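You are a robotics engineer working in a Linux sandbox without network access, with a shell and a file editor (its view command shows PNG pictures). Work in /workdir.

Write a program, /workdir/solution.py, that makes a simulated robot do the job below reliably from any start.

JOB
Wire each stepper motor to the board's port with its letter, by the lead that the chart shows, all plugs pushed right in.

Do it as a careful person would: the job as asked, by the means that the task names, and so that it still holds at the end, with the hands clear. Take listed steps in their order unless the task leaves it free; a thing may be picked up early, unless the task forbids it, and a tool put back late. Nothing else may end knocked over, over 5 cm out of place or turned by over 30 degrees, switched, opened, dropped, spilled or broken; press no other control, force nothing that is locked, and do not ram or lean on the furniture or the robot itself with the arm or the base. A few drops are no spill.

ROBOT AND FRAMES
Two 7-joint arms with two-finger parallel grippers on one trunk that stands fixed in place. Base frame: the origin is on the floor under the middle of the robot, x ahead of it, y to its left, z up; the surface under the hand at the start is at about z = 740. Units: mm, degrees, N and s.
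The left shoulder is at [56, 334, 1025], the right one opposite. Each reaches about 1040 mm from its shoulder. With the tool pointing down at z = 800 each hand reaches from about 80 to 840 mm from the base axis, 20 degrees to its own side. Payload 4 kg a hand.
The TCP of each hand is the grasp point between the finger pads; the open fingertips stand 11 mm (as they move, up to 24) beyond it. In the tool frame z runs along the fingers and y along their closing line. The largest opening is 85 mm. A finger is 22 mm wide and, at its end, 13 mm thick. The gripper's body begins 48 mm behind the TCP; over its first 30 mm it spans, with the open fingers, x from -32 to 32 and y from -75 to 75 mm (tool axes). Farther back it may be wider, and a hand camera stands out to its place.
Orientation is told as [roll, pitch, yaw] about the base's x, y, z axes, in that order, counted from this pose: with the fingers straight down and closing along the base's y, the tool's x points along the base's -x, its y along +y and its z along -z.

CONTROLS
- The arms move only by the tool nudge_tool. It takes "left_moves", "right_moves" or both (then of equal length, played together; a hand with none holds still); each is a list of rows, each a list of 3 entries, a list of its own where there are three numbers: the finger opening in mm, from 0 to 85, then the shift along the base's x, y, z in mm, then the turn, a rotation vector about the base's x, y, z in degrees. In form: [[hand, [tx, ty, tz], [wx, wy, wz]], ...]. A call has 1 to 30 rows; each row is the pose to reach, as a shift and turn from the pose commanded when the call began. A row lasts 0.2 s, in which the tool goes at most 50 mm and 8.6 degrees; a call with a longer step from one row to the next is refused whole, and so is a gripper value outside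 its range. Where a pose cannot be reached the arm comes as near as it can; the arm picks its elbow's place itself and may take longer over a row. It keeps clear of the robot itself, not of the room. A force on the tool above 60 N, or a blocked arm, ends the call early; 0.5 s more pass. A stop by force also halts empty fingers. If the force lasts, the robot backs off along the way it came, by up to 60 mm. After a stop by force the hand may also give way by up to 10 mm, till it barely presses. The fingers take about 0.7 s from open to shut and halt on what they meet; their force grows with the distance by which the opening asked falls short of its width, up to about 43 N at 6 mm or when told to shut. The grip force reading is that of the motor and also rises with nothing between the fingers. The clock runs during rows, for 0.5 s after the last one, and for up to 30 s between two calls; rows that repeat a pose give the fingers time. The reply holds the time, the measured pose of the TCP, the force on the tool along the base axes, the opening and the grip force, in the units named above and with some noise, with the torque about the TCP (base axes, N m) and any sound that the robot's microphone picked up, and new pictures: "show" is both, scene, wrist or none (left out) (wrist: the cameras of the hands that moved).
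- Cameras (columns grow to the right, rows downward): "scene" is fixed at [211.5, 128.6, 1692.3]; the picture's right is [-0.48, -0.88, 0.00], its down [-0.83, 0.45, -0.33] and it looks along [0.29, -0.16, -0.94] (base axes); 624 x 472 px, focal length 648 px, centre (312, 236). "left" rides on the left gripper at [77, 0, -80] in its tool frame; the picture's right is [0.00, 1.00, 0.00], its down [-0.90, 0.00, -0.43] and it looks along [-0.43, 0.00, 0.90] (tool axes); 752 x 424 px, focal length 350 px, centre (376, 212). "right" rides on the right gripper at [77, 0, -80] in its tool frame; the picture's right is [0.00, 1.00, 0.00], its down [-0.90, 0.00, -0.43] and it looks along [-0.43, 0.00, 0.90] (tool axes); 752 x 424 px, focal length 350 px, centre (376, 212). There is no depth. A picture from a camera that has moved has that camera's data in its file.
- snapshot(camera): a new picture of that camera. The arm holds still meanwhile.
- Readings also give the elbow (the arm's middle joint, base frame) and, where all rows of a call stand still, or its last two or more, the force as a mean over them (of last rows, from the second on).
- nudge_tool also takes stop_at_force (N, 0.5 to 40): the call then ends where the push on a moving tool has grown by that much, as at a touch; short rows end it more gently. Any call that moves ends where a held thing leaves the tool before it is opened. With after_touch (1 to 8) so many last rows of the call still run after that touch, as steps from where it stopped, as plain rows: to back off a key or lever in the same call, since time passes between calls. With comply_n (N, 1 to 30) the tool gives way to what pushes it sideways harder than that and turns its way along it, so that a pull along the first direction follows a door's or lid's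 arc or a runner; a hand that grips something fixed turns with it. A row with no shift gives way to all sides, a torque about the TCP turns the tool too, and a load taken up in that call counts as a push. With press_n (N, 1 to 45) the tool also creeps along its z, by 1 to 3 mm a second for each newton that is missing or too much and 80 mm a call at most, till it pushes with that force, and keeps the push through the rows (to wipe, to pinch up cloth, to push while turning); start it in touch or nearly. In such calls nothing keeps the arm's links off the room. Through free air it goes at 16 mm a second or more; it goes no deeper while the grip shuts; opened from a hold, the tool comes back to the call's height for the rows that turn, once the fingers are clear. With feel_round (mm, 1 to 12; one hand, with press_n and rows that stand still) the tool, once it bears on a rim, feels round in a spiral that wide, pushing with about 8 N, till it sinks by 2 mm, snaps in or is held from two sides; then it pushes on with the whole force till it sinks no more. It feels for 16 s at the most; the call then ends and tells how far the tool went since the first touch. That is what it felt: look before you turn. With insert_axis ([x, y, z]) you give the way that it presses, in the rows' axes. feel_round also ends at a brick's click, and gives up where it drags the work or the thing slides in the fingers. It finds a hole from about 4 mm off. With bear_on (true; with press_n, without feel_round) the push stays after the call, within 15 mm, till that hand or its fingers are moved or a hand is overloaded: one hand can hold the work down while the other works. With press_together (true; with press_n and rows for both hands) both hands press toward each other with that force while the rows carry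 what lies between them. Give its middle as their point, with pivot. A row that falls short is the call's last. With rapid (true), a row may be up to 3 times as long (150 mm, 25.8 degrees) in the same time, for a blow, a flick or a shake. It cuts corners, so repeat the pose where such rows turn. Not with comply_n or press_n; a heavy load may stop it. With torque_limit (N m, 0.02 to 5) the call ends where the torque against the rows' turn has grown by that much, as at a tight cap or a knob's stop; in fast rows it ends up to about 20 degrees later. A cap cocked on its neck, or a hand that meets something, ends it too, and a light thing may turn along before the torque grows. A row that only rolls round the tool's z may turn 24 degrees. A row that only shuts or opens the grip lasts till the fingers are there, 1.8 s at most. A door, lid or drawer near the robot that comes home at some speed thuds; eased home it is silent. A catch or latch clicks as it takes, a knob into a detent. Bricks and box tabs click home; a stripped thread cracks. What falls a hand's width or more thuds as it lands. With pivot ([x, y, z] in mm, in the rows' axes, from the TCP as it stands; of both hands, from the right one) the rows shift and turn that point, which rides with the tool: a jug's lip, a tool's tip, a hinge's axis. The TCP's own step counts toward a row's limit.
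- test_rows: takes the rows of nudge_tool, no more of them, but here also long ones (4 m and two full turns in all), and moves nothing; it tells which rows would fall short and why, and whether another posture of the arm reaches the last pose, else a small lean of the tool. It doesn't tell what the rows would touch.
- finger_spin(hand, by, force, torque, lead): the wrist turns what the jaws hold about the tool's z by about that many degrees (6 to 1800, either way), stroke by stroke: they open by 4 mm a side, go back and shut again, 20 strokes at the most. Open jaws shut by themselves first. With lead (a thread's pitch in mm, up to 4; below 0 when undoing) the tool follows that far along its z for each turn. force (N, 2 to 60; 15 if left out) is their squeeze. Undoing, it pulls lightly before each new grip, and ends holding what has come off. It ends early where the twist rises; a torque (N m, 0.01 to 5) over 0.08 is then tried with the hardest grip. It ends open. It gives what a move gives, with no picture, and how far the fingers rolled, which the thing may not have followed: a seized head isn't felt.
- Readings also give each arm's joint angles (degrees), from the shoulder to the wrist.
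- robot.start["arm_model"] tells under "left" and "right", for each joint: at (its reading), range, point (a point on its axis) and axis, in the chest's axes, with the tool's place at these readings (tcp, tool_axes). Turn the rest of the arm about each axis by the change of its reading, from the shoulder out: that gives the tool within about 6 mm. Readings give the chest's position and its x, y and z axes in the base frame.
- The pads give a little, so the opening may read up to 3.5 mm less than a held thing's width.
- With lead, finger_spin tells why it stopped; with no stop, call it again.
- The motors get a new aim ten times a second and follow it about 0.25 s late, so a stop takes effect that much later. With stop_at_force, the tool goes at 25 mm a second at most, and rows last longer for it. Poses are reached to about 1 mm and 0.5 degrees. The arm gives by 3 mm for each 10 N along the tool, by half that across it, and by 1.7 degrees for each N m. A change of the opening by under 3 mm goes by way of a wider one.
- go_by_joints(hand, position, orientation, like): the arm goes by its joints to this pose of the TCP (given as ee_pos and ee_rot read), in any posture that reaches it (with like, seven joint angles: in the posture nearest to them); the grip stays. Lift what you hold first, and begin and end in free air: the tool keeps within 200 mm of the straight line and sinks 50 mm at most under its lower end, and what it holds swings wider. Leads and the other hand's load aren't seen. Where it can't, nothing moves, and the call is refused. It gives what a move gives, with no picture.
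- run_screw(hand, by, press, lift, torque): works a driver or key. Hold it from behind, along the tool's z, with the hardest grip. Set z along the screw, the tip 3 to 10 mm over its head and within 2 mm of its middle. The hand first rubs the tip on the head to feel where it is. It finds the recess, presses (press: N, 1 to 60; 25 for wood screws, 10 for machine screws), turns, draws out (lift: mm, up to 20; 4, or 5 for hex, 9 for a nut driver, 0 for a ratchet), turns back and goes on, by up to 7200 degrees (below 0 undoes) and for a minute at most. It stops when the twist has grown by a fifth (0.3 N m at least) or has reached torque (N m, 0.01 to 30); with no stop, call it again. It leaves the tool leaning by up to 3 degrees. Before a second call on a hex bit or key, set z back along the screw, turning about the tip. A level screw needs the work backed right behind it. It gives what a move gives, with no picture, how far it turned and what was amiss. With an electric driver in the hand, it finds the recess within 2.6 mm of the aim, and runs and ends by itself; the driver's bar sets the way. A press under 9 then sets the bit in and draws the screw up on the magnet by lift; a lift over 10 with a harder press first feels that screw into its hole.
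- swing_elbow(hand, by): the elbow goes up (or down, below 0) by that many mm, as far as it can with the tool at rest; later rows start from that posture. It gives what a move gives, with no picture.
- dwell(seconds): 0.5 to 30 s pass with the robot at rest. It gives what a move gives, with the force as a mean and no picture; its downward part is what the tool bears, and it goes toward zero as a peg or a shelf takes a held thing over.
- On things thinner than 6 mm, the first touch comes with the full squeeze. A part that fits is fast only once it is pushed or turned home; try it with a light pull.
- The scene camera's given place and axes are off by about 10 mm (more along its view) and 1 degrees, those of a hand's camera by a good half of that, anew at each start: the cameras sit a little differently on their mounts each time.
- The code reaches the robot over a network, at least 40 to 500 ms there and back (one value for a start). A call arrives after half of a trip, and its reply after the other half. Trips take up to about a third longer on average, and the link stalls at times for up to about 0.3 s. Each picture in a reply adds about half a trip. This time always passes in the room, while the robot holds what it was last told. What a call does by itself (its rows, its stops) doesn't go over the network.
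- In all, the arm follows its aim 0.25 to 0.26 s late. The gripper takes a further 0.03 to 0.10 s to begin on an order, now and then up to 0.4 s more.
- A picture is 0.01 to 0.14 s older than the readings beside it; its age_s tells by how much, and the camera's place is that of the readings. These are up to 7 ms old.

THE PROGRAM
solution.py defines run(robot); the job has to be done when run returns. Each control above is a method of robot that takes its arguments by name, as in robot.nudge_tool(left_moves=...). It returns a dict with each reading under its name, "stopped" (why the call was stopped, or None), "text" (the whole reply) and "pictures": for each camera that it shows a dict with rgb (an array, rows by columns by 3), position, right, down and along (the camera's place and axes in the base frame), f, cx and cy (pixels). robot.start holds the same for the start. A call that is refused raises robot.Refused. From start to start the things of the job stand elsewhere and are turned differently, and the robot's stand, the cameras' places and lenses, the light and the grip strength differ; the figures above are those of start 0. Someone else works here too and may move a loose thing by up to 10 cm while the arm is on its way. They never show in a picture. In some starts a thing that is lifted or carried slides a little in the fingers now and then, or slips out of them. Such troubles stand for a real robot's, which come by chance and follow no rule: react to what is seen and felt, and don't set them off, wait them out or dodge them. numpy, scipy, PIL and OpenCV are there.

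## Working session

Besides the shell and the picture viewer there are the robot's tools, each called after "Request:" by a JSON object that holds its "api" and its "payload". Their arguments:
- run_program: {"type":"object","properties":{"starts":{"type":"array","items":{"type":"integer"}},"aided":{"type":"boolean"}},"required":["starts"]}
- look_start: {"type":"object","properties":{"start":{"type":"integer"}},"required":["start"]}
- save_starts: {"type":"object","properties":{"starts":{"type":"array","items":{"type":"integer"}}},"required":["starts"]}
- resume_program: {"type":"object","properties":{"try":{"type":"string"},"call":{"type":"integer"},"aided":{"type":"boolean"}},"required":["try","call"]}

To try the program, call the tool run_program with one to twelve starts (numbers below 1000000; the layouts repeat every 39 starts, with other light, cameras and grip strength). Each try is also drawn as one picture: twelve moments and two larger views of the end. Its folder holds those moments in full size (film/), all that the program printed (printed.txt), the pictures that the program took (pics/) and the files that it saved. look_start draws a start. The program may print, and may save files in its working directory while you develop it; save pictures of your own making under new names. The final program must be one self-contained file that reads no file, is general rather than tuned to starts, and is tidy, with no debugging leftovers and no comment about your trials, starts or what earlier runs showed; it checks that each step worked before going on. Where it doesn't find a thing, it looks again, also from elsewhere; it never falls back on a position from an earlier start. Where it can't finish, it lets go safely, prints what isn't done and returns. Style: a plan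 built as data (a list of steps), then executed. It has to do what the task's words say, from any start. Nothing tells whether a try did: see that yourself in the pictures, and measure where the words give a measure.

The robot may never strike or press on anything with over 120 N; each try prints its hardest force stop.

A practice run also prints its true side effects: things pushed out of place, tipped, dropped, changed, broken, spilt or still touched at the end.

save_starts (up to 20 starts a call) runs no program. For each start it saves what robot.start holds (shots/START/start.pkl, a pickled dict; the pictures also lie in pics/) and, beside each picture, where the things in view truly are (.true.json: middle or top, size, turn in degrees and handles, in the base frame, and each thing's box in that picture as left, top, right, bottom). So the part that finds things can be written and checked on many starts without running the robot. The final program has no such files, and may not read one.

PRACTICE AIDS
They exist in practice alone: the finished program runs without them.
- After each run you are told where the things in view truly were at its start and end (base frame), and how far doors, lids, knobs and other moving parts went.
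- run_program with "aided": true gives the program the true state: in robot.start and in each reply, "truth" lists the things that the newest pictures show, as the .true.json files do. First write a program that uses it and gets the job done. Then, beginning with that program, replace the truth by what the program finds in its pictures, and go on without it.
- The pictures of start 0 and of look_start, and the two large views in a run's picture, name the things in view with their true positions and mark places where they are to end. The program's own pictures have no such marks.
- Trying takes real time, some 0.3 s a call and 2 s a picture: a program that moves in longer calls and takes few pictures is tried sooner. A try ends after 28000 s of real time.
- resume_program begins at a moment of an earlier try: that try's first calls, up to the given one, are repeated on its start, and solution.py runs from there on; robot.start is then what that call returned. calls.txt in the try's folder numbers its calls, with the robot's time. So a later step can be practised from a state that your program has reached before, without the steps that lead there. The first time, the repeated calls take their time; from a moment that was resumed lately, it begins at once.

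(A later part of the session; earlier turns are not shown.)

Request:
{"api": "run_program", "payload": {"starts": [414,415,416,417,418,419,420,421,422,423,424,425]}}

```text
start 414: the program ran to its end; ended at 534 s after 222 calls; force stops 0; side effects: none; picture: runs/040_start414/film.png
truly, at the start (base frame, mm): green motor lead middle [538.0, -139.0, 743.0]; green plug middle [375.0, -57.0, 747.0], turned 68.0 degrees; green plug middle [696.0, -230.0, 746.0], turned -120.0 degrees; red motor lead middle [447.0, -108.0, 743.0]; red plug middle [333.0, 34.0, 746.0], turned 42.0 degrees; red plug middle [560.0, -252.0, 746.0], turned -142.0 degrees; yellow motor lead middle [635.0, -31.0, 743.0]; yellow plug middle [495.0, 85.0, 746.0], turned 49.0 degrees; yellow plug middle [769.0, -156.0, 746.0], turned -136.0 degrees; blue motor lead middle [506.0, 31.0, 743.0]; blue plug middle [356.0, 135.0, 746.0], turned 56.0 degrees; blue plug middle [656.0, -73.0, 746.0], turned -125.0 degrees; printed robot hand middle [818.0, -272.0, 818.0], turned -45.0 degrees; wiring chart middle [775.0, 186.0, 873.0], turned -48.0 degrees
truly, at the end (base frame, mm): green motor lead middle [574.0, -79.0, 764.0]; green plug middle [553.0, 55.0, 781.0], turned -45.0 degrees; green plug middle [704.0, -95.0, 780.0], turned -45.0 degrees; red motor lead middle [432.0, 44.0, 761.0]; red plug middle [478.0, 131.0, 780.0], turned -45.0 degrees; red plug middle [528.0, 81.0, 780.0], turned -45.0 degrees; yellow motor lead middle [566.0, -92.0, 761.0]; yellow plug middle [604.0, 4.0, 780.0], turned -45.0 degrees; yellow plug middle [655.0, -46.0, 780.0], turned -45.0 degrees; blue motor lead middle [445.0, 51.0, 761.0]; blue plug middle [428.0, 181.0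, 780.0], turned -45.0 degrees; blue plug middle [579.0, 30.0, 780.0], turned -45.0 degrees; wiring chart middle [775.0, 186.0, 873.0], turned -48.0 degrees
truly, parts that move: little finger link turns from 0 (shut) to 95 (open) degrees: 85 at the start, 85 to 85 on the way, 85 at the end; little finger tip turns from 0 (shut) to 95 (open) degrees: 85 at the start, 85 to 85 on the way, 85 at the end
All eight plugs are right in.

start 415: the program ran to its end; ended at 466 s after 187 calls; force stops 0; side effects: none; picture: runs/040_start415/film.png
truly, at the start (base frame, mm): green motor lead middle [528.0, -142.0, 743.0]; green plug middle [416.0, 1.0, 746.0], turned 43.0 degrees; green plug middle [635.0, -289.0, 746.0], turned -144.0 degrees; red motor lead middle [415.0, -10.0, 746.0]; red plug middle [268.0, 92.0, 746.0], turned 49.0 degrees; red plug middle [587.0, -58.0, 749.0], turned -92.0 degrees; yellow motor lead middle [479.0, -56.0, 744.0]; yellow plug middle [371.0, 90.0, 746.0], turned 37.0 degrees; yellow plug middle [582.0, -206.0, 746.0], turned -145.0 degrees; blue motor lead middle [550.0, -38.0, 743.0]; blue plug middle [450.0, 115.0, 746.0], turned 33.0 degrees; blue plug middle [650.0, -191.0, 746.0], turned -147.0 degrees; wiring chart middle [710.0, 238.0, 873.0], turned -45.0 degrees
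truly, at the end (base frame, mm): green motor lead middle [574.0, -80.0, 766.0]; green plug middle [553.0, 55.0, 780.0], turned -45.0 degrees; green plug middle [704.0, -95.0, 780.0], turned -45.0 degrees; red motor lead middle [432.0, 44.0, 761.0]; red plug middle [477.0, 131.0, 780.0], turned -45.0 degrees; red plug middle [528.0, 81.0, 780.0], turned -45.0 degrees; yellow motor lead middle [564.0, -89.0, 762.0]; yellow plug middle [604.0, 4.0, 780.0], turned -45.0 degrees; yellow plug middle [655.0, -46.0, 780.0], turned -45.0 degrees; blue motor lead middle [444.0, 50.0, 765.0]; blue plug middle [428.0, 181.0, 780.0], turned -45.0 degrees; blue plug middle [579.0, 30.0, 780.0], turned -45.0 degrees; wiring chart middle [710.0, 238.0, 873.0], turned -45.0 degrees
truly, parts that move: little finger link turns from 0 (shut) to 95 (open) degrees: 85 at the start, 85 to 85 on the way, 85 at the end; little finger tip turns from 0 (shut) to 95 (open) degrees: 85 at the start, 85 to 85 on the way, 85 at the end
All eight plugs are right in.

start 416: the program ran to its end; ended at 526 s after 225 calls; force stops 0; side effects: none; picture: runs/040_start416/film.png
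truly, at the start (base frame, mm): green motor lead middle [551.0, -106.0, 743.0]; green plug middle [410.0, 10.0, 746.0], turned 50.0 degrees; green plug middle [692.0, -222.0, 747.0], turned -131.0 degrees; red motor lead middle [417.0, -46.0, 743.0]; red plug middle [265.0, 54.0, 746.0], turned 57.0 degrees; red plug middle [568.0, -149.0, 746.0], turned -127.0 degrees; yellow motor lead middle [514.0, -53.0, 743.0]; yellow plug middle [383.0, 73.0, 746.0], turned 45.0 degrees; yellow plug middle [647.0, -178.0, 749.0], turned -134.0 degrees; blue motor lead middle [507.0, 49.0, 743.0]; blue plug middle [380.0, 180.0, 746.0], turned 45.0 degrees; blue plug middle [636.0, -80.0, 746.0], turned -135.0 degrees; wiring chart middle [784.0, 149.0, 873.0], turned -46.0 degrees; printed robot hand middle [818.0, -272.0, 818.0], turned -45.0 degrees
truly, at the end (base frame, mm): green motor lead middle [573.0, -80.0, 768.0]; green plug middle [553.0, 55.0, 780.0], turned -45.0 degrees; green plug middle [704.0, -95.0, 780.0], turned -45.0 degrees; red motor lead middle [432.0, 44.0, 762.0]; red plug middle [478.0, 131.0, 780.0], turned -45.0 degrees; red plug middle [528.0, 81.0, 780.0], turned -45.0 degrees; yellow motor lead middle [566.0, -92.0, 761.0]; yellow plug middle [604.0, 4.0, 780.0], turned -45.0 degrees; yellow plug middle [655.0, -46.0, 780.0], turned -44.0 degrees; blue motor lead middle [445.0, 51.0, 763.0]; blue plug middle [428.0, 181.0, 780.0], turned -45.0 degrees; blue plug middle [579.0, 30.0, 780.0], turned -45.0 degrees; wiring chart middle [784.0, 149.0, 873.0], turned -46.0 degrees
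truly, parts that move: little finger link turns from 0 (shut) to 95 (open) degrees: 85 at the start, 85 to 85 on the way, 85 at the end; little finger tip turns from 0 (shut) to 95 (open) degrees: 85 at the start, 85 to 85 on the way, 85 at the end
All eight plugs are right in.

start 417: the program ran to its end; ended at 426 s after 175 calls; force stops 0; side effects: none; picture: runs/040_start417/film.png
truly, at the start (base frame, mm): green motor lead middle [518.0, -13.0, 743.0]; green plug middle [385.0, 112.0, 746.0], turned 46.0 degrees; green plug middle [650.0, -139.0, 746.0], turned -134.0 degrees; red motor lead middle [471.0, 58.0, 743.0]; red plug middle [342.0, 187.0, 746.0], turned 45.0 degrees; red plug middle [601.0, -71.0, 746.0], turned -135.0 degrees; yellow motor lead middle [618.0, 38.0, 743.0]; yellow plug middle [472.0, 147.0, 746.0], turned 53.0 degrees; yellow plug middle [764.0, -72.0, 746.0], turned -127.0 degrees; blue motor lead middle [581.0, 105.0, 743.0]; blue plug middle [445.0, 227.0, 746.0], turned 48.0 degrees; blue plug middle [717.0, -16.0, 746.0], turned -132.0 degrees; wiring chart middle [763.0, 323.0, 873.0], turned -47.0 degrees
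truly, at the end (base frame, mm): green motor lead middle [609.0, 27.0, 768.0]; green plug middle [589.0, 162.0, 780.0], turned -45.0 degrees; green plug middle [739.0, 11.0, 780.0], turned -45.0 degrees; red motor lead middle [467.0, 150.0, 761.0]; red plug middle [513.0, 237.0, 780.0], turned -45.0 degrees; red plug middle [563.0, 187.0, 780.0], turned -45.0 degrees; yellow motor lead middle [602.0, 14.0, 761.0]; yellow plug middle [639.0, 111.0, 780.0], turned -45.0 degrees; yellow plug middle [690.0, 60.0, 780.0], turned -45.0 degrees; blue motor lead middle [480.0, 159.0, 759.0]; blue plug middle [463.0, 287.0, 780.0], turned -45.0 degrees; blue plug middle [614.0, 136.0, 780.0], turned -45.0 degrees; wiring chart middle [763.0, 323.0, 873.0], turned -47.0 degrees
truly, parts that move: little finger link turns from 0 (shut) to 95 (open) degrees: 85 at the start, 85 to 85 on the way, 85 at the end; little finger tip turns from 0 (shut) to 95 (open) degrees: 85 at the start, 85 to 85 on the way, 85 at the end
All eight plugs are right in.

start 418: the program ran to its end; ended at 465 s after 195 calls; force stops 0; side effects: none; picture: runs/040_start418/film.png
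truly, at the start (base frame, mm): green motor lead middle [424.0, 65.0, 743.0]; green plug middle [288.0, 187.0, 746.0], turned 48.0 degrees; green plug middle [559.0, -58.0, 746.0], turned -132.0 degrees; red motor lead middle [441.0, 157.0, 743.0]; red plug middle [324.0, 290.0, 746.0], turned 56.0 degrees; red plug middle [491.0, -11.0, 751.0], turned -178.0 degrees; yellow motor lead middle [548.0, 5.0, 744.0]; yellow plug middle [387.0, 77.0, 747.0], turned 79.0 degrees; yellow plug middle [682.0, -116.0, 746.0], turned -140.0 degrees; blue motor lead middle [591.0, 67.0, 743.0]; blue plug middle [458.0, 191.0, 746.0], turned 47.0 degrees; blue plug middle [726.0, -56.0, 746.0], turned -132.0 degrees; wiring chart middle [731.0, 377.0, 873.0], turned -43.0 degrees
truly, at the end (base frame, mm): green motor lead middle [573.0, 62.0, 768.0]; green plug middle [553.0, 197.0, 780.0], turned -45.0 degrees; green plug middle [704.0, 46.0, 780.0], turned -45.0 degrees; red motor lead middle [432.0, 186.0, 762.0]; red plug middle [478.0, 273.0, 780.0], turned -45.0 degrees; red plug middle [528.0, 222.0, 780.0], turned -45.0 degrees; yellow motor lead middle [567.0, 49.0, 761.0]; yellow plug middle [604.0, 146.0, 780.0], turned -45.0 degrees; yellow plug middle [655.0, 96.0, 780.0], turned -45.0 degrees; blue motor lead middle [445.0, 192.0, 762.0]; blue plug middle [428.0, 322.0, 780.0], turned -45.0 degrees; blue plug middle [579.0, 172.0, 780.0], turned -45.0 degrees; wiring chart middle [731.0, 377.0, 873.0], turned -43.0 degrees
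All eight plugs are right in.

start 419: the program ran to its end; ended at 453 s after 169 calls; force stops 0; side effects: none; picture: runs/040_start419/film.png
truly, at the start (base frame, mm): green motor lead middle [437.0, 28.0, 743.0]; green plug middle [320.0, 167.0, 746.0], turned 40.0 degrees; green plug middle [554.0, -113.0, 746.0], turned -140.0 degrees; red motor lead middle [510.0, 30.0, 743.0]; red plug middle [387.0, 165.0, 746.0], turned 43.0 degrees; red plug middle [634.0, -104.0, 746.0], turned -137.0 degrees; yellow motor lead middle [586.0, 58.0, 743.0]; yellow plug middle [489.0, 211.0, 746.0], turned 39.0 degrees; yellow plug middle [684.0, -93.0, 746.0], turned -139.0 degrees; blue motor lead middle [514.0, 106.0, 744.0]; blue plug middle [398.0, 239.0, 746.0], turned 30.0 degrees; blue plug middle [670.0, 15.0, 747.0], turned -112.0 degrees; wiring chart middle [726.0, 366.0, 873.0], turned -41.0 degrees
truly, at the end (base frame, mm): green motor lead middle [573.0, 62.0, 768.0]; green plug middle [553.0, 197.0, 780.0], turned -45.0 degrees; green plug middle [704.0, 46.0, 780.0], turned -45.0 degrees; red motor lead middle [432.0, 185.0, 761.0]; red plug middle [478.0, 273.0, 780.0], turned -45.0 degrees; red plug middle [528.0, 222.0, 780.0], turned -45.0 degrees; yellow motor lead middle [548.0, 108.0, 762.0]; yellow plug middle [604.0, 146.0, 780.0], turned -45.0 degrees; yellow plug middle [654.0, 96.0, 780.0], turned -45.0 degrees; blue motor lead middle [464.0, 187.0, 761.0]; blue plug middle [428.0, 322.0, 780.0], turned -45.0 degrees; blue plug middle [579.0, 171.0, 780.0], turned -45.0 degrees; wiring chart middle [726.0, 366.0, 873.0], turned -41.0 degrees
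truly, parts that move: little finger link turns from 0 (shut) to 95 (open) degrees: 85 at the start, 85 to 85 on the way, 85 at the end; little finger tip turns from 0 (shut) to 95 (open) degrees: 85 at the start, 85 to 85 on the way, 85 at the end
All eight plugs are right in.

start 420: the program ran to its end; ended at 389 s after 155 calls; force stops 0; side effects: none; picture: runs/040_start420/film.png
truly, at the start (base frame, mm): green motor lead middle [491.0, -95.0, 743.0]; green plug middle [367.0, 39.0, 746.0], turned 43.0 degrees; green plug middle [614.0, -230.0, 746.0], turned -138.0 degrees; red motor lead middle [509.0, -32.0, 743.0]; red plug middle [372.0, 89.0, 746.0], turned 49.0 degrees; red plug middle [646.0, -152.0, 746.0], turned -131.0 degrees; yellow motor lead middle [447.0, 78.0, 743.0]; yellow plug middle [318.0, 207.0, 746.0], turned 45.0 degrees; yellow plug middle [575.0, -52.0, 746.0], turned -135.0 degrees; blue motor lead middle [560.0, 49.0, 743.0]; blue plug middle [423.0, 170.0, 746.0], turned 48.0 degrees; blue plug middle [697.0, -72.0, 746.0], turned -132.0 degrees; wiring chart middle [763.0, 252.0, 873.0], turned -49.0 degrees
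truly, at the end (base frame, mm): green motor lead middle [574.0, -9.0, 768.0]; green plug middle [553.0, 126.0, 780.0], turned -45.0 degrees; green plug middle [704.0, -25.0, 780.0], turned -45.0 degrees; red motor lead middle [432.0, 115.0, 762.0]; red plug middle [477.0, 202.0, 780.0], turned -45.0 degrees; red plug middle [528.0, 152.0, 780.0], turned -45.0 degrees; yellow motor lead middle [567.0, -22.0, 761.0]; yellow plug middle [604.0, 75.0, 780.0], turned -45.0 degrees; yellow plug middle [655.0, 25.0, 780.0], turned -45.0 degrees; blue motor lead middle [445.0, 121.0, 763.0]; blue plug middle [428.0, 251.0, 780.0], turned -45.0 degrees; blue plug middle [579.0, 101.0, 780.0], turned -45.0 degrees; wiring chart middle [763.0, 252.0, 873.0], turned -49.0 degrees
truly, parts that move: little finger link turns from 0 (shut) to 95 (open) degrees: 85 at the start, 85 to 85 on the way, 85 at the end; little finger tip turns from 0 (shut) to 95 (open) degrees: 85 at the start, 85 to 85 on the way, 85 at the end
All eight plugs are right in.

start 421: the program ran to its end; ended at 482 s after 190 calls; force stops 0; side effects: none; picture: runs/040_start421/film.png
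truly, at the start (base frame, mm): green motor lead middle [480.0, 16.0, 744.0]; green plug middle [376.0, 165.0, 746.0], turned 34.0 degrees; green plug middle [598.0, -121.0, 746.0], turned -132.0 degrees; red motor lead middle [417.0, 78.0, 743.0]; red plug middle [258.0, 168.0, 746.0], turned 62.0 degrees; red plug middle [569.0, -22.0, 746.0], turned -127.0 degrees; yellow motor lead middle [510.0, 91.0, 743.0]; yellow plug middle [367.0, 205.0, 746.0], turned 51.0 degrees; yellow plug middle [651.0, -24.0, 746.0], turned -129.0 degrees; blue motor lead middle [575.0, 103.0, 743.0]; blue plug middle [447.0, 234.0, 746.0], turned 45.0 degrees; blue plug middle [703.0, -27.0, 746.0], turned -135.0 degrees; wiring chart middle [800.0, 279.0, 873.0], turned -44.0 degrees
truly, at the end (base frame, mm): green motor lead middle [609.0, 27.0, 766.0]; green plug middle [589.0, 162.0, 780.0], turned -45.0 degrees; green plug middle [739.0, 11.0, 780.0], turned -45.0 degrees; red motor lead middle [467.0, 150.0, 762.0]; red plug middle [513.0, 237.0, 780.0], turned -45.0 degrees; red plug middle [563.0, 187.0, 780.0], turned -45.0 degrees; yellow motor lead middle [602.0, 13.0, 764.0]; yellow plug middle [640.0, 110.0, 780.0], turned -45.0 degrees; yellow plug middle [690.0, 60.0, 780.0], turned -45.0 degrees; blue motor lead middle [480.0, 157.0, 762.0]; blue plug middle [463.0, 287.0, 780.0], turned -45.0 degrees; blue plug middle [614.0, 136.0, 780.0], turned -45.0 degrees; wiring chart middle [800.0, 279.0, 873.0], turned -44.0 degrees
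truly, parts that move: little finger link turns from 0 (shut) to 95 (open) degrees: 85 at the start, 85 to 85 on the way, 85 at the end; little finger tip turns from 0 (shut) to 95 (open) degrees: 85 at the start, 85 to 85 on the way, 85 at the end
All eight plugs are right in.

start 422: the program ran to its end; ended at 1524 s after 674 calls; force stops 0; side effects: none; picture: runs/040_start422/film.png
truly, at the start (base frame, mm): green motor lead middle [516.0, -106.0, 743.0]; green plug middle [361.0, -13.0, 746.0], turned 53.0 degrees; green plug middle [685.0, -152.0, 746.0], turned -91.0 degrees; red motor lead middle [550.0, -127.0, 745.0]; red plug middle [444.0, 13.0, 746.0], turned 24.0 degrees; red plug middle [697.0, -231.0, 746.0], turned -119.0 degrees; yellow motor lead middle [633.0, -33.0, 743.0]; yellow plug middle [491.0, 82.0, 746.0], turned 51.0 degrees; yellow plug middle [775.0, -148.0, 746.0], turned -129.0 degrees; blue motor lead middle [476.0, 65.0, 743.0]; blue plug middle [338.0, 184.0, 746.0], turned 49.0 degrees; blue plug middle [615.0, -54.0, 746.0], turned -131.0 degrees; wiring chart middle [715.0, 222.0, 873.0], turned -47.0 degrees
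truly, at the end (base frame, mm): green motor lead middle [587.0, -43.0, 765.0]; green plug middle [553.0, 56.0, 780.0], turned -45.0 degrees; green plug middle [704.0, -95.0, 780.0], turned 135.0 degrees; red motor lead middle [483.0, 30.0, 761.0]; red plug middle [477.0, 131.0, 780.0], turned -45.0 degrees; red plug middle [528.0, 81.0, 780.0], turned -44.0 degrees; yellow motor lead middle [564.0, -29.0, 759.0]; yellow plug middle [604.0, 5.0, 780.0], turned -45.0 degrees; yellow plug middle [654.0, -46.0, 780.0], turned -45.0 degrees; blue motor lead middle [484.0, 59.0, 757.0]; blue plug middle [428.0, 180.0, 780.0], turned -44.0 degrees; blue plug middle [579.0, 30.0, 780.0], turned -45.0 degrees; wiring chart middle [715.0, 222.0, 873.0], turned -47.0 degrees
truly, parts that move: little finger link turns from 0 (shut) to 95 (open) degrees: 85 at the start, 85 to 85 on the way, 85 at the end; little finger tip turns from 0 (shut) to 95 (open) degrees: 85 at the start, 85 to 85 on the way, 85 at the end
lay_free (motor Y) failed: the fingers shut to 0.0 mm
lay_free (port Z) failed: the blue lead is no longer where it lay
connect (port E) failed: the left fingers shut to 0.1 mm
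connect (port Z) failed: the lead slipped out of the fingers
connect (port Z) failed: the blue plug is no longer where it lay
connect (port Z) failed: the fingers shut to 0.2 mm
connect (port Z) failed: the blue plug is no longer where it lay
connect (port Z) failed: the fingers met something on the way down
connect (port Z) failed: the plug has turned in the fingers
All eight plugs are right in.

start 423: the program ran to its end; ended at 392 s after 168 calls; force stops 0; side effects: none; picture: runs/040_start423/film.png
truly, at the start (base frame, mm): green motor lead middle [438.0, -135.0, 743.0]; green plug middle [311.0, -4.0, 746.0], turned 44.0 degrees; green plug middle [564.0, -267.0, 746.0], turned -136.0 degrees; red motor lead middle [482.0, -41.0, 744.0]; red plug middle [379.0, 108.0, 746.0], turned 33.0 degrees; red plug middle [597.0, -183.0, 746.0], turned -139.0 degrees; yellow motor lead middle [476.0, -24.0, 743.0]; yellow plug middle [322.0, 72.0, 746.0], turned 58.0 degrees; yellow plug middle [627.0, -128.0, 746.0], turned -125.0 degrees; blue motor lead middle [550.0, -5.0, 743.0]; blue plug middle [420.0, 123.0, 746.0], turned 46.0 degrees; blue plug middle [681.0, -132.0, 746.0], turned -134.0 degrees; wiring chart middle [775.0, 191.0, 873.0], turned -43.0 degrees
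truly, at the end (base frame, mm): green motor lead middle [609.0, -115.0, 768.0]; green plug middle [589.0, 20.0, 780.0], turned -45.0 degrees; green plug middle [739.0, -131.0, 780.0], turned -45.0 degrees; red motor lead middle [467.0, 9.0, 760.0]; red plug middle [513.0, 96.0, 780.0], turned -45.0 degrees; red plug middle [563.0, 45.0, 780.0], turned -45.0 degrees; yellow motor lead middle [602.0, -128.0, 761.0]; yellow plug middle [640.0, -31.0, 780.0], turned -45.0 degrees; yellow plug middle [690.0, -81.0, 780.0], turned -45.0 degrees; blue motor lead middle [480.0, 14.0, 767.0]; blue plug middle [464.0, 145.0, 780.0], turned -45.0 degrees; blue plug middle [614.0, -5.0, 780.0], turned -45.0 degrees; wiring chart middle [775.0, 191.0, 873.0], turned -43.0 degrees
All eight plugs are right in.

start 424: the program ran to its end; ended at 659 s after 250 calls; force stops 0; side effects: none; picture: runs/040_start424/film.png
truly, at the start (base frame, mm): green motor lead middle [539.0, -58.0, 743.0]; green plug middle [402.0, 62.0, 746.0], turned 49.0 degrees; green plug middle [676.0, -180.0, 746.0], turned -132.0 degrees; red motor lead middle [600.0, 40.0, 744.0]; red plug middle [431.0, 107.0, 747.0], turned 73.0 degrees; red plug middle [765.0, -39.0, 746.0], turned -118.0 degrees; yellow motor lead middle [511.0, 79.0, 743.0]; yellow plug middle [377.0, 200.0, 746.0], turned 53.0 degrees; yellow plug middle [644.0, -43.0, 746.0], turned -126.0 degrees; blue motor lead middle [583.0, 114.0, 744.0]; blue plug middle [469.0, 256.0, 746.0], turned 42.0 degrees; blue plug middle [671.0, -43.0, 747.0], turned -161.0 degrees
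truly, at the end (base frame, mm): green motor lead middle [609.0, 26.0, 768.0]; green plug middle [589.0, 161.0, 780.0], turned -45.0 degrees; green plug middle [739.0, 11.0, 780.0], turned -45.0 degrees; red motor lead middle [520.0, 140.0, 767.0]; red plug middle [513.0, 237.0, 780.0], turned -45.0 degrees; red plug middle [563.0, 187.0, 780.0], turned -45.0 degrees; yellow motor lead middle [586.0, 80.0, 762.0]; yellow plug middle [639.0, 111.0, 780.0], turned -45.0 degrees; yellow plug middle [690.0, 60.0, 780.0], turned -45.0 degrees; blue motor lead middle [494.0, 155.0, 757.0]; blue plug middle [463.0, 287.0, 780.0], turned -45.0 degrees; blue plug middle [614.0, 136.0, 780.0], turned -45.0 degrees; wiring chart middle [797.0, 289.0, 873.0], turned -43.0 degrees
connect (port X) failed: the plug has turned in the fingers
lay_free (port X) failed: the red lead is no longer where it lay
All eight plugs are right in.

start 425: the program ran to its end; ended at 829 s after 298 calls; force stops 0; side effects: none; picture: runs/040_start425/film.png
truly, at the start (base frame, mm): green motor lead middle [432.0, -181.0, 743.0]; green plug middle [306.0, -49.0, 746.0], turned 44.0 degrees; green plug middle [557.0, -313.0, 746.0], turned -136.0 degrees; red motor lead middle [578.0, -143.0, 744.0]; red plug middle [509.0, 24.0, 747.0], turned 17.0 degrees; red plug middle [670.0, -300.0, 746.0], turned -147.0 degrees; yellow motor lead middle [464.0, -19.0, 743.0]; yellow plug middle [358.0, 128.0, 746.0], turned 41.0 degrees; yellow plug middle [568.0, -169.0, 746.0], turned -142.0 degrees; blue motor lead middle [517.0, -68.0, 744.0]; blue plug middle [348.0, -21.0, 747.0], turned 93.0 degrees; blue plug middle [655.0, -180.0, 746.0], turned -139.0 degrees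; wiring chart middle [716.0, 158.0, 873.0], turned -45.0 degrees
truly, at the end (base frame, mm): green motor lead middle [575.0, -149.0, 760.0]; green plug middle [553.0, -15.0, 780.0], turned -45.0 degrees; green plug middle [704.0, -166.0, 780.0], turned -45.0 degrees; red motor lead middle [485.0, -36.0, 779.0]; red plug middle [478.0, 60.0, 780.0], turned -44.0 degrees; red plug middle [528.0, 10.0, 780.0], turned -45.0 degrees; yellow motor lead middle [557.0, -135.0, 761.0]; yellow plug middle [604.0, -66.0, 780.0], turned -45.0 degrees; yellow plug middle [655.0, -117.0, 780.0], turned -45.0 degrees; blue motor lead middle [458.0, -26.0, 762.0]; blue plug middle [428.0, 110.0, 780.0], turned -45.0 degrees; blue plug middle [579.0, -41.0, 780.0], turned -45.0 degrees; wiring chart middle [716.0, 158.0, 873.0], turned -45.0 degrees
truly, parts that move: little finger link turns from 0 (shut) to 95 (open) degrees: 85 at the start, 85 to 85 on the way, 85 at the end; little finger tip turns from 0 (shut) to 95 (open) degrees: 85 at the start, 85 to 85 on the way, 85 at the end
connect (motor Z) failed: the plug has turned in the fingers
All eight plugs are right in.
```

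```bash
cd /workdir; md5sum solution.py final_e31.py runs/040_start422/solution.py
```

```text
834ae54143ed5da8c5798b19202c055e  solution.py
834ae54143ed5da8c5798b19202c055e  final_e31.py
834ae54143ed5da8c5798b19202c055e  runs/040_start422/solution.py
```

View /workdir/runs/040_start422/film.png

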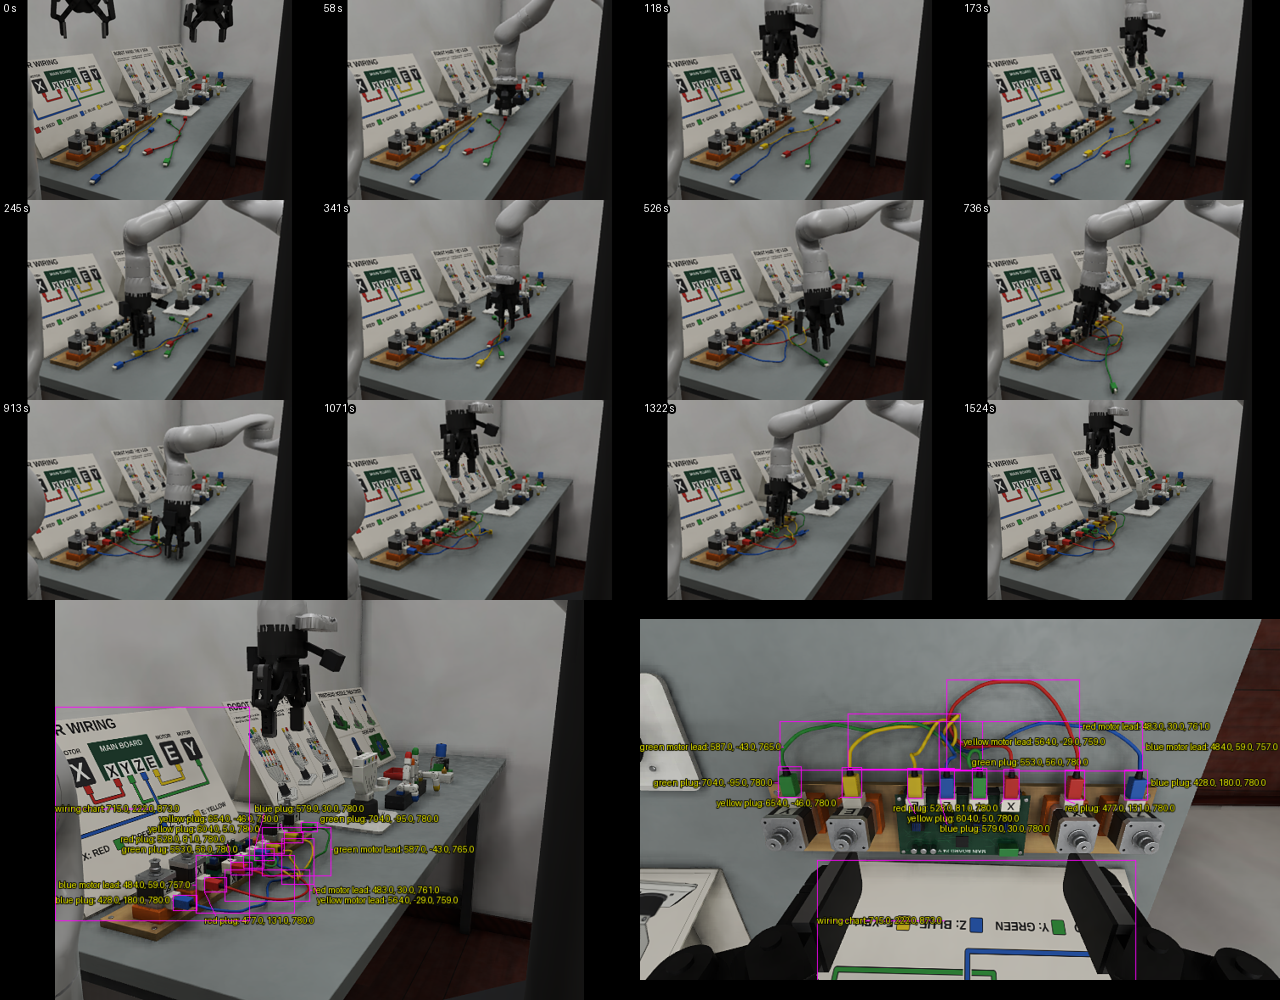

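Request:
{"api": "run_program", "payload": {"starts": [426,427,428,441]}}

```text
start 426: the program ran to its end; ended at 553 s after 215 calls; force stops 0; side effects: none; picture: runs/041_start426/film.png
truly, at the start (base frame, mm): green motor lead middle [541.0, -204.0, 743.0]; green plug middle [419.0, -69.0, 746.0], turned 42.0 degrees; green plug middle [663.0, -340.0, 746.0], turned -138.0 degrees; red motor lead middle [510.0, -95.0, 743.0]; red plug middle [383.0, 36.0, 746.0], turned 44.0 degrees; red plug middle [638.0, -225.0, 746.0], turned -136.0 degrees; yellow motor lead middle [603.0, -112.0, 743.0]; yellow plug middle [451.0, -10.0, 746.0], turned 56.0 degrees; yellow plug middle [753.0, -215.0, 746.0], turned -124.0 degrees; blue motor lead middle [572.0, 10.0, 743.0]; blue plug middle [439.0, 135.0, 746.0], turned 47.0 degrees; blue plug middle [706.0, -114.0, 746.0], turned -133.0 degrees; wiring chart middle [757.0, 198.0, 873.0], turned -44.0 degrees
truly, at the end (base frame, mm): green motor lead middle [609.0, -115.0, 769.0]; green plug middle [589.0, 20.0, 780.0], turned -45.0 degrees; green plug middle [739.0, -131.0, 780.0], turned -45.0 degrees; red motor lead middle [467.0, 9.0, 762.0]; red plug middle [513.0, 96.0, 780.0], turned -45.0 degrees; red plug middle [563.0, 46.0, 780.0], turned -45.0 degrees; yellow motor lead middle [601.0, -127.0, 762.0]; yellow plug middle [640.0, -31.0, 780.0], turned -45.0 degrees; yellow plug middle [690.0, -81.0, 780.0], turned -45.0 degrees; blue motor lead middle [480.0, 15.0, 763.0]; blue plug middle [464.0, 145.0, 780.0], turned -45.0 degrees; blue plug middle [614.0, -5.0, 780.0], turned -45.0 degrees; wiring chart middle [757.0, 198.0, 873.0], turned -44.0 degrees
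truly, parts that move: little finger link turns from 0 (shut) to 95 (open) degrees: 85 at the start, 85 to 85 on the way, 85 at the end; little finger tip turns from 0 (shut) to 95 (open) degrees: 85 at the start, 85 to 85 on the way, 85 at the end
All eight plugs are right in.

start 427: the program ran to its end; ended at 361 s after 156 calls; force stops 0; side effects: none; picture: runs/041_start427/film.png
truly, at the start (base frame, mm): green motor lead middle [417.0, -183.0, 743.0]; green plug middle [286.0, -56.0, 746.0], turned 46.0 degrees; green plug middle [547.0, -311.0, 746.0], turned -134.0 degrees; red motor lead middle [500.0, -230.0, 743.0]; red plug middle [393.0, -83.0, 746.0], turned 36.0 degrees; red plug middle [609.0, -377.0, 746.0], turned -144.0 degrees; yellow motor lead middle [486.0, -130.0, 743.0]; yellow plug middle [337.0, -25.0, 746.0], turned 55.0 degrees; yellow plug middle [634.0, -237.0, 746.0], turned -125.0 degrees; blue motor lead middle [602.0, -122.0, 743.0]; blue plug middle [458.0, -9.0, 746.0], turned 52.0 degrees; blue plug middle [746.0, -234.0, 746.0], turned -128.0 degrees; wiring chart middle [744.0, 133.0, 873.0], turned -48.0 degrees
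truly, at the end (base frame, mm): green motor lead middle [609.0, -186.0, 768.0]; green plug middle [589.0, -51.0, 780.0], turned -45.0 degrees; green plug middle [739.0, -201.0, 780.0], turned -45.0 degrees; red motor lead middle [467.0, -62.0, 761.0]; red plug middle [513.0, 25.0, 780.0], turned -45.0 degrees; red plug middle [563.0, -25.0, 780.0], turned -45.0 degrees; yellow motor lead middle [602.0, -198.0, 762.0]; yellow plug middle [640.0, -102.0, 780.0], turned -45.0 degrees; yellow plug middle [690.0, -152.0, 780.0], turned -45.0 degrees; blue motor lead middle [480.0, -55.0, 762.0]; blue plug middle [463.0, 75.0, 780.0], turned -45.0 degrees; blue plug middle [614.0, -76.0, 780.0], turned -45.0 degrees; wiring chart middle [744.0, 133.0, 873.0], turned -48.0 degrees
truly, parts that move: little finger link turns from 0 (shut) to 95 (open) degrees: 85 at the start, 85 to 85 on the way, 85 at the end; little finger tip turns from 0 (shut) to 95 (open) degrees: 85 at the start, 85 to 85 on the way, 85 at the end
All eight plugs are right in.

start 428: the program ran to its end; ended at 372 s after 157 calls; force stops 0; side effects: none; picture: runs/041_start428/film.png
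truly, at the start (base frame, mm): green motor lead middle [373.0, -64.0, 743.0]; green plug middle [239.0, 59.0, 746.0], turned 47.0 degrees; green plug middle [507.0, -188.0, 746.0], turned -133.0 degrees; red motor lead middle [451.0, 39.0, 744.0]; red plug middle [363.0, 198.0, 746.0], turned 30.0 degrees; red plug middle [526.0, -127.0, 747.0], turned -162.0 degrees; yellow motor lead middle [497.0, -36.0, 743.0]; yellow plug middle [360.0, 85.0, 746.0], turned 43.0 degrees; yellow plug middle [636.0, -154.0, 746.0], turned -137.0 degrees; blue motor lead middle [574.0, -38.0, 743.0]; blue plug middle [442.0, 88.0, 746.0], turned 46.0 degrees; blue plug middle [706.0, -164.0, 746.0], turned -134.0 degrees; wiring chart middle [731.0, 225.0, 873.0], turned -46.0 degrees
truly, at the end (base frame, mm): green motor lead middle [574.0, -80.0, 768.0]; green plug middle [553.0, 56.0, 780.0], turned -45.0 degrees; green plug middle [704.0, -95.0, 780.0], turned -45.0 degrees; red motor lead middle [431.0, 45.0, 763.0]; red plug middle [477.0, 131.0, 780.0], turned -45.0 degrees; red plug middle [528.0, 81.0, 780.0], turned -45.0 degrees; yellow motor lead middle [567.0, -92.0, 761.0]; yellow plug middle [604.0, 5.0, 780.0], turned -45.0 degrees; yellow plug middle [655.0, -46.0, 780.0], turned -45.0 degrees; blue motor lead middle [444.0, 51.0, 763.0]; blue plug middle [428.0, 181.0, 780.0], turned -45.0 degrees; blue plug middle [579.0, 30.0, 780.0], turned -45.0 degrees; wiring chart middle [731.0, 225.0, 873.0], turned -46.0 degrees
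truly, parts that move: little finger link turns from 0 (shut) to 95 (open) degrees: 85 at the start, 85 to 85 on the way, 85 at the end; little finger tip turns from 0 (shut) to 95 (open) degrees: 85 at the start, 85 to 85 on the way, 85 at the end
All eight plugs are right in.

start 441: the program ran to its end; ended at 621 s after 252 calls; force stops 0; side effects: none; picture: runs/041_start441/film.png
truly, at the start (base frame, mm): green motor lead middle [477.0, -11.0, 743.0]; green plug middle [342.0, 111.0, 746.0], turned 48.0 degrees; green plug middle [611.0, -135.0, 746.0], turned -132.0 degrees; red motor lead middle [482.0, 59.0, 743.0]; red plug middle [350.0, 184.0, 746.0], turned 47.0 degrees; red plug middle [616.0, -66.0, 746.0], turned -133.0 degrees; yellow motor lead middle [628.0, 55.0, 744.0]; yellow plug middle [535.0, 212.0, 747.0], turned 27.0 degrees; yellow plug middle [734.0, -93.0, 746.0], turned -142.0 degrees; blue motor lead middle [522.0, 162.0, 743.0]; blue plug middle [376.0, 269.0, 746.0], turned 49.0 degrees; blue plug middle [668.0, 55.0, 746.0], turned -133.0 degrees; wiring chart middle [746.0, 324.0, 873.0], turned -46.0 degrees; printed robot hand middle [854.0, -166.0, 818.0], turned -45.0 degrees
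truly, at the end (base frame, mm): green motor lead middle [612.0, 28.0, 759.0]; green plug middle [589.0, 161.0, 780.0], turned -45.0 degrees; green plug middle [739.0, 11.0, 780.0], turned -45.0 degrees; red motor lead middle [503.0, 131.0, 762.0]; red plug middle [513.0, 237.0, 780.0], turned -45.0 degrees; red plug middle [563.0, 187.0, 780.0], turned -44.0 degrees; yellow motor lead middle [590.0, 42.0, 760.0]; yellow plug middle [640.0, 111.0, 780.0], turned -45.0 degrees; yellow plug middle [690.0, 60.0, 780.0], turned -45.0 degrees; blue motor lead middle [481.0, 155.0, 765.0]; blue plug middle [463.0, 287.0, 780.0], turned -45.0 degrees; blue plug middle [614.0, 136.0, 780.0], turned -45.0 degrees; wiring chart middle [746.0, 324.0, 873.0], turned -46.0 degrees
truly, parts that move: little finger link turns from 0 (shut) to 95 (open) degrees: 85 at the start, 85 to 85 on the way, 85 at the end; little finger tip turns from 0 (shut) to 95 (open) degrees: 85 at the start, 85 to 85 on the way, 85 at the end
All eight plugs are right in.
```

```bash
cd /workdir && md5sum solution.py final_e31.py && wc -l solution.py && python3 -c "import ast;ast.parse(open('solution.py').read());print('parses')" && grep -nE "open\(|pickle|truth|imread|np\.load|imwrite|\.save\(" solution.py | head
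```

```text
834ae54143ed5da8c5798b19202c055e  solution.py
834ae54143ed5da8c5798b19202c055e  final_e31.py
1909 solution.py
parses
```

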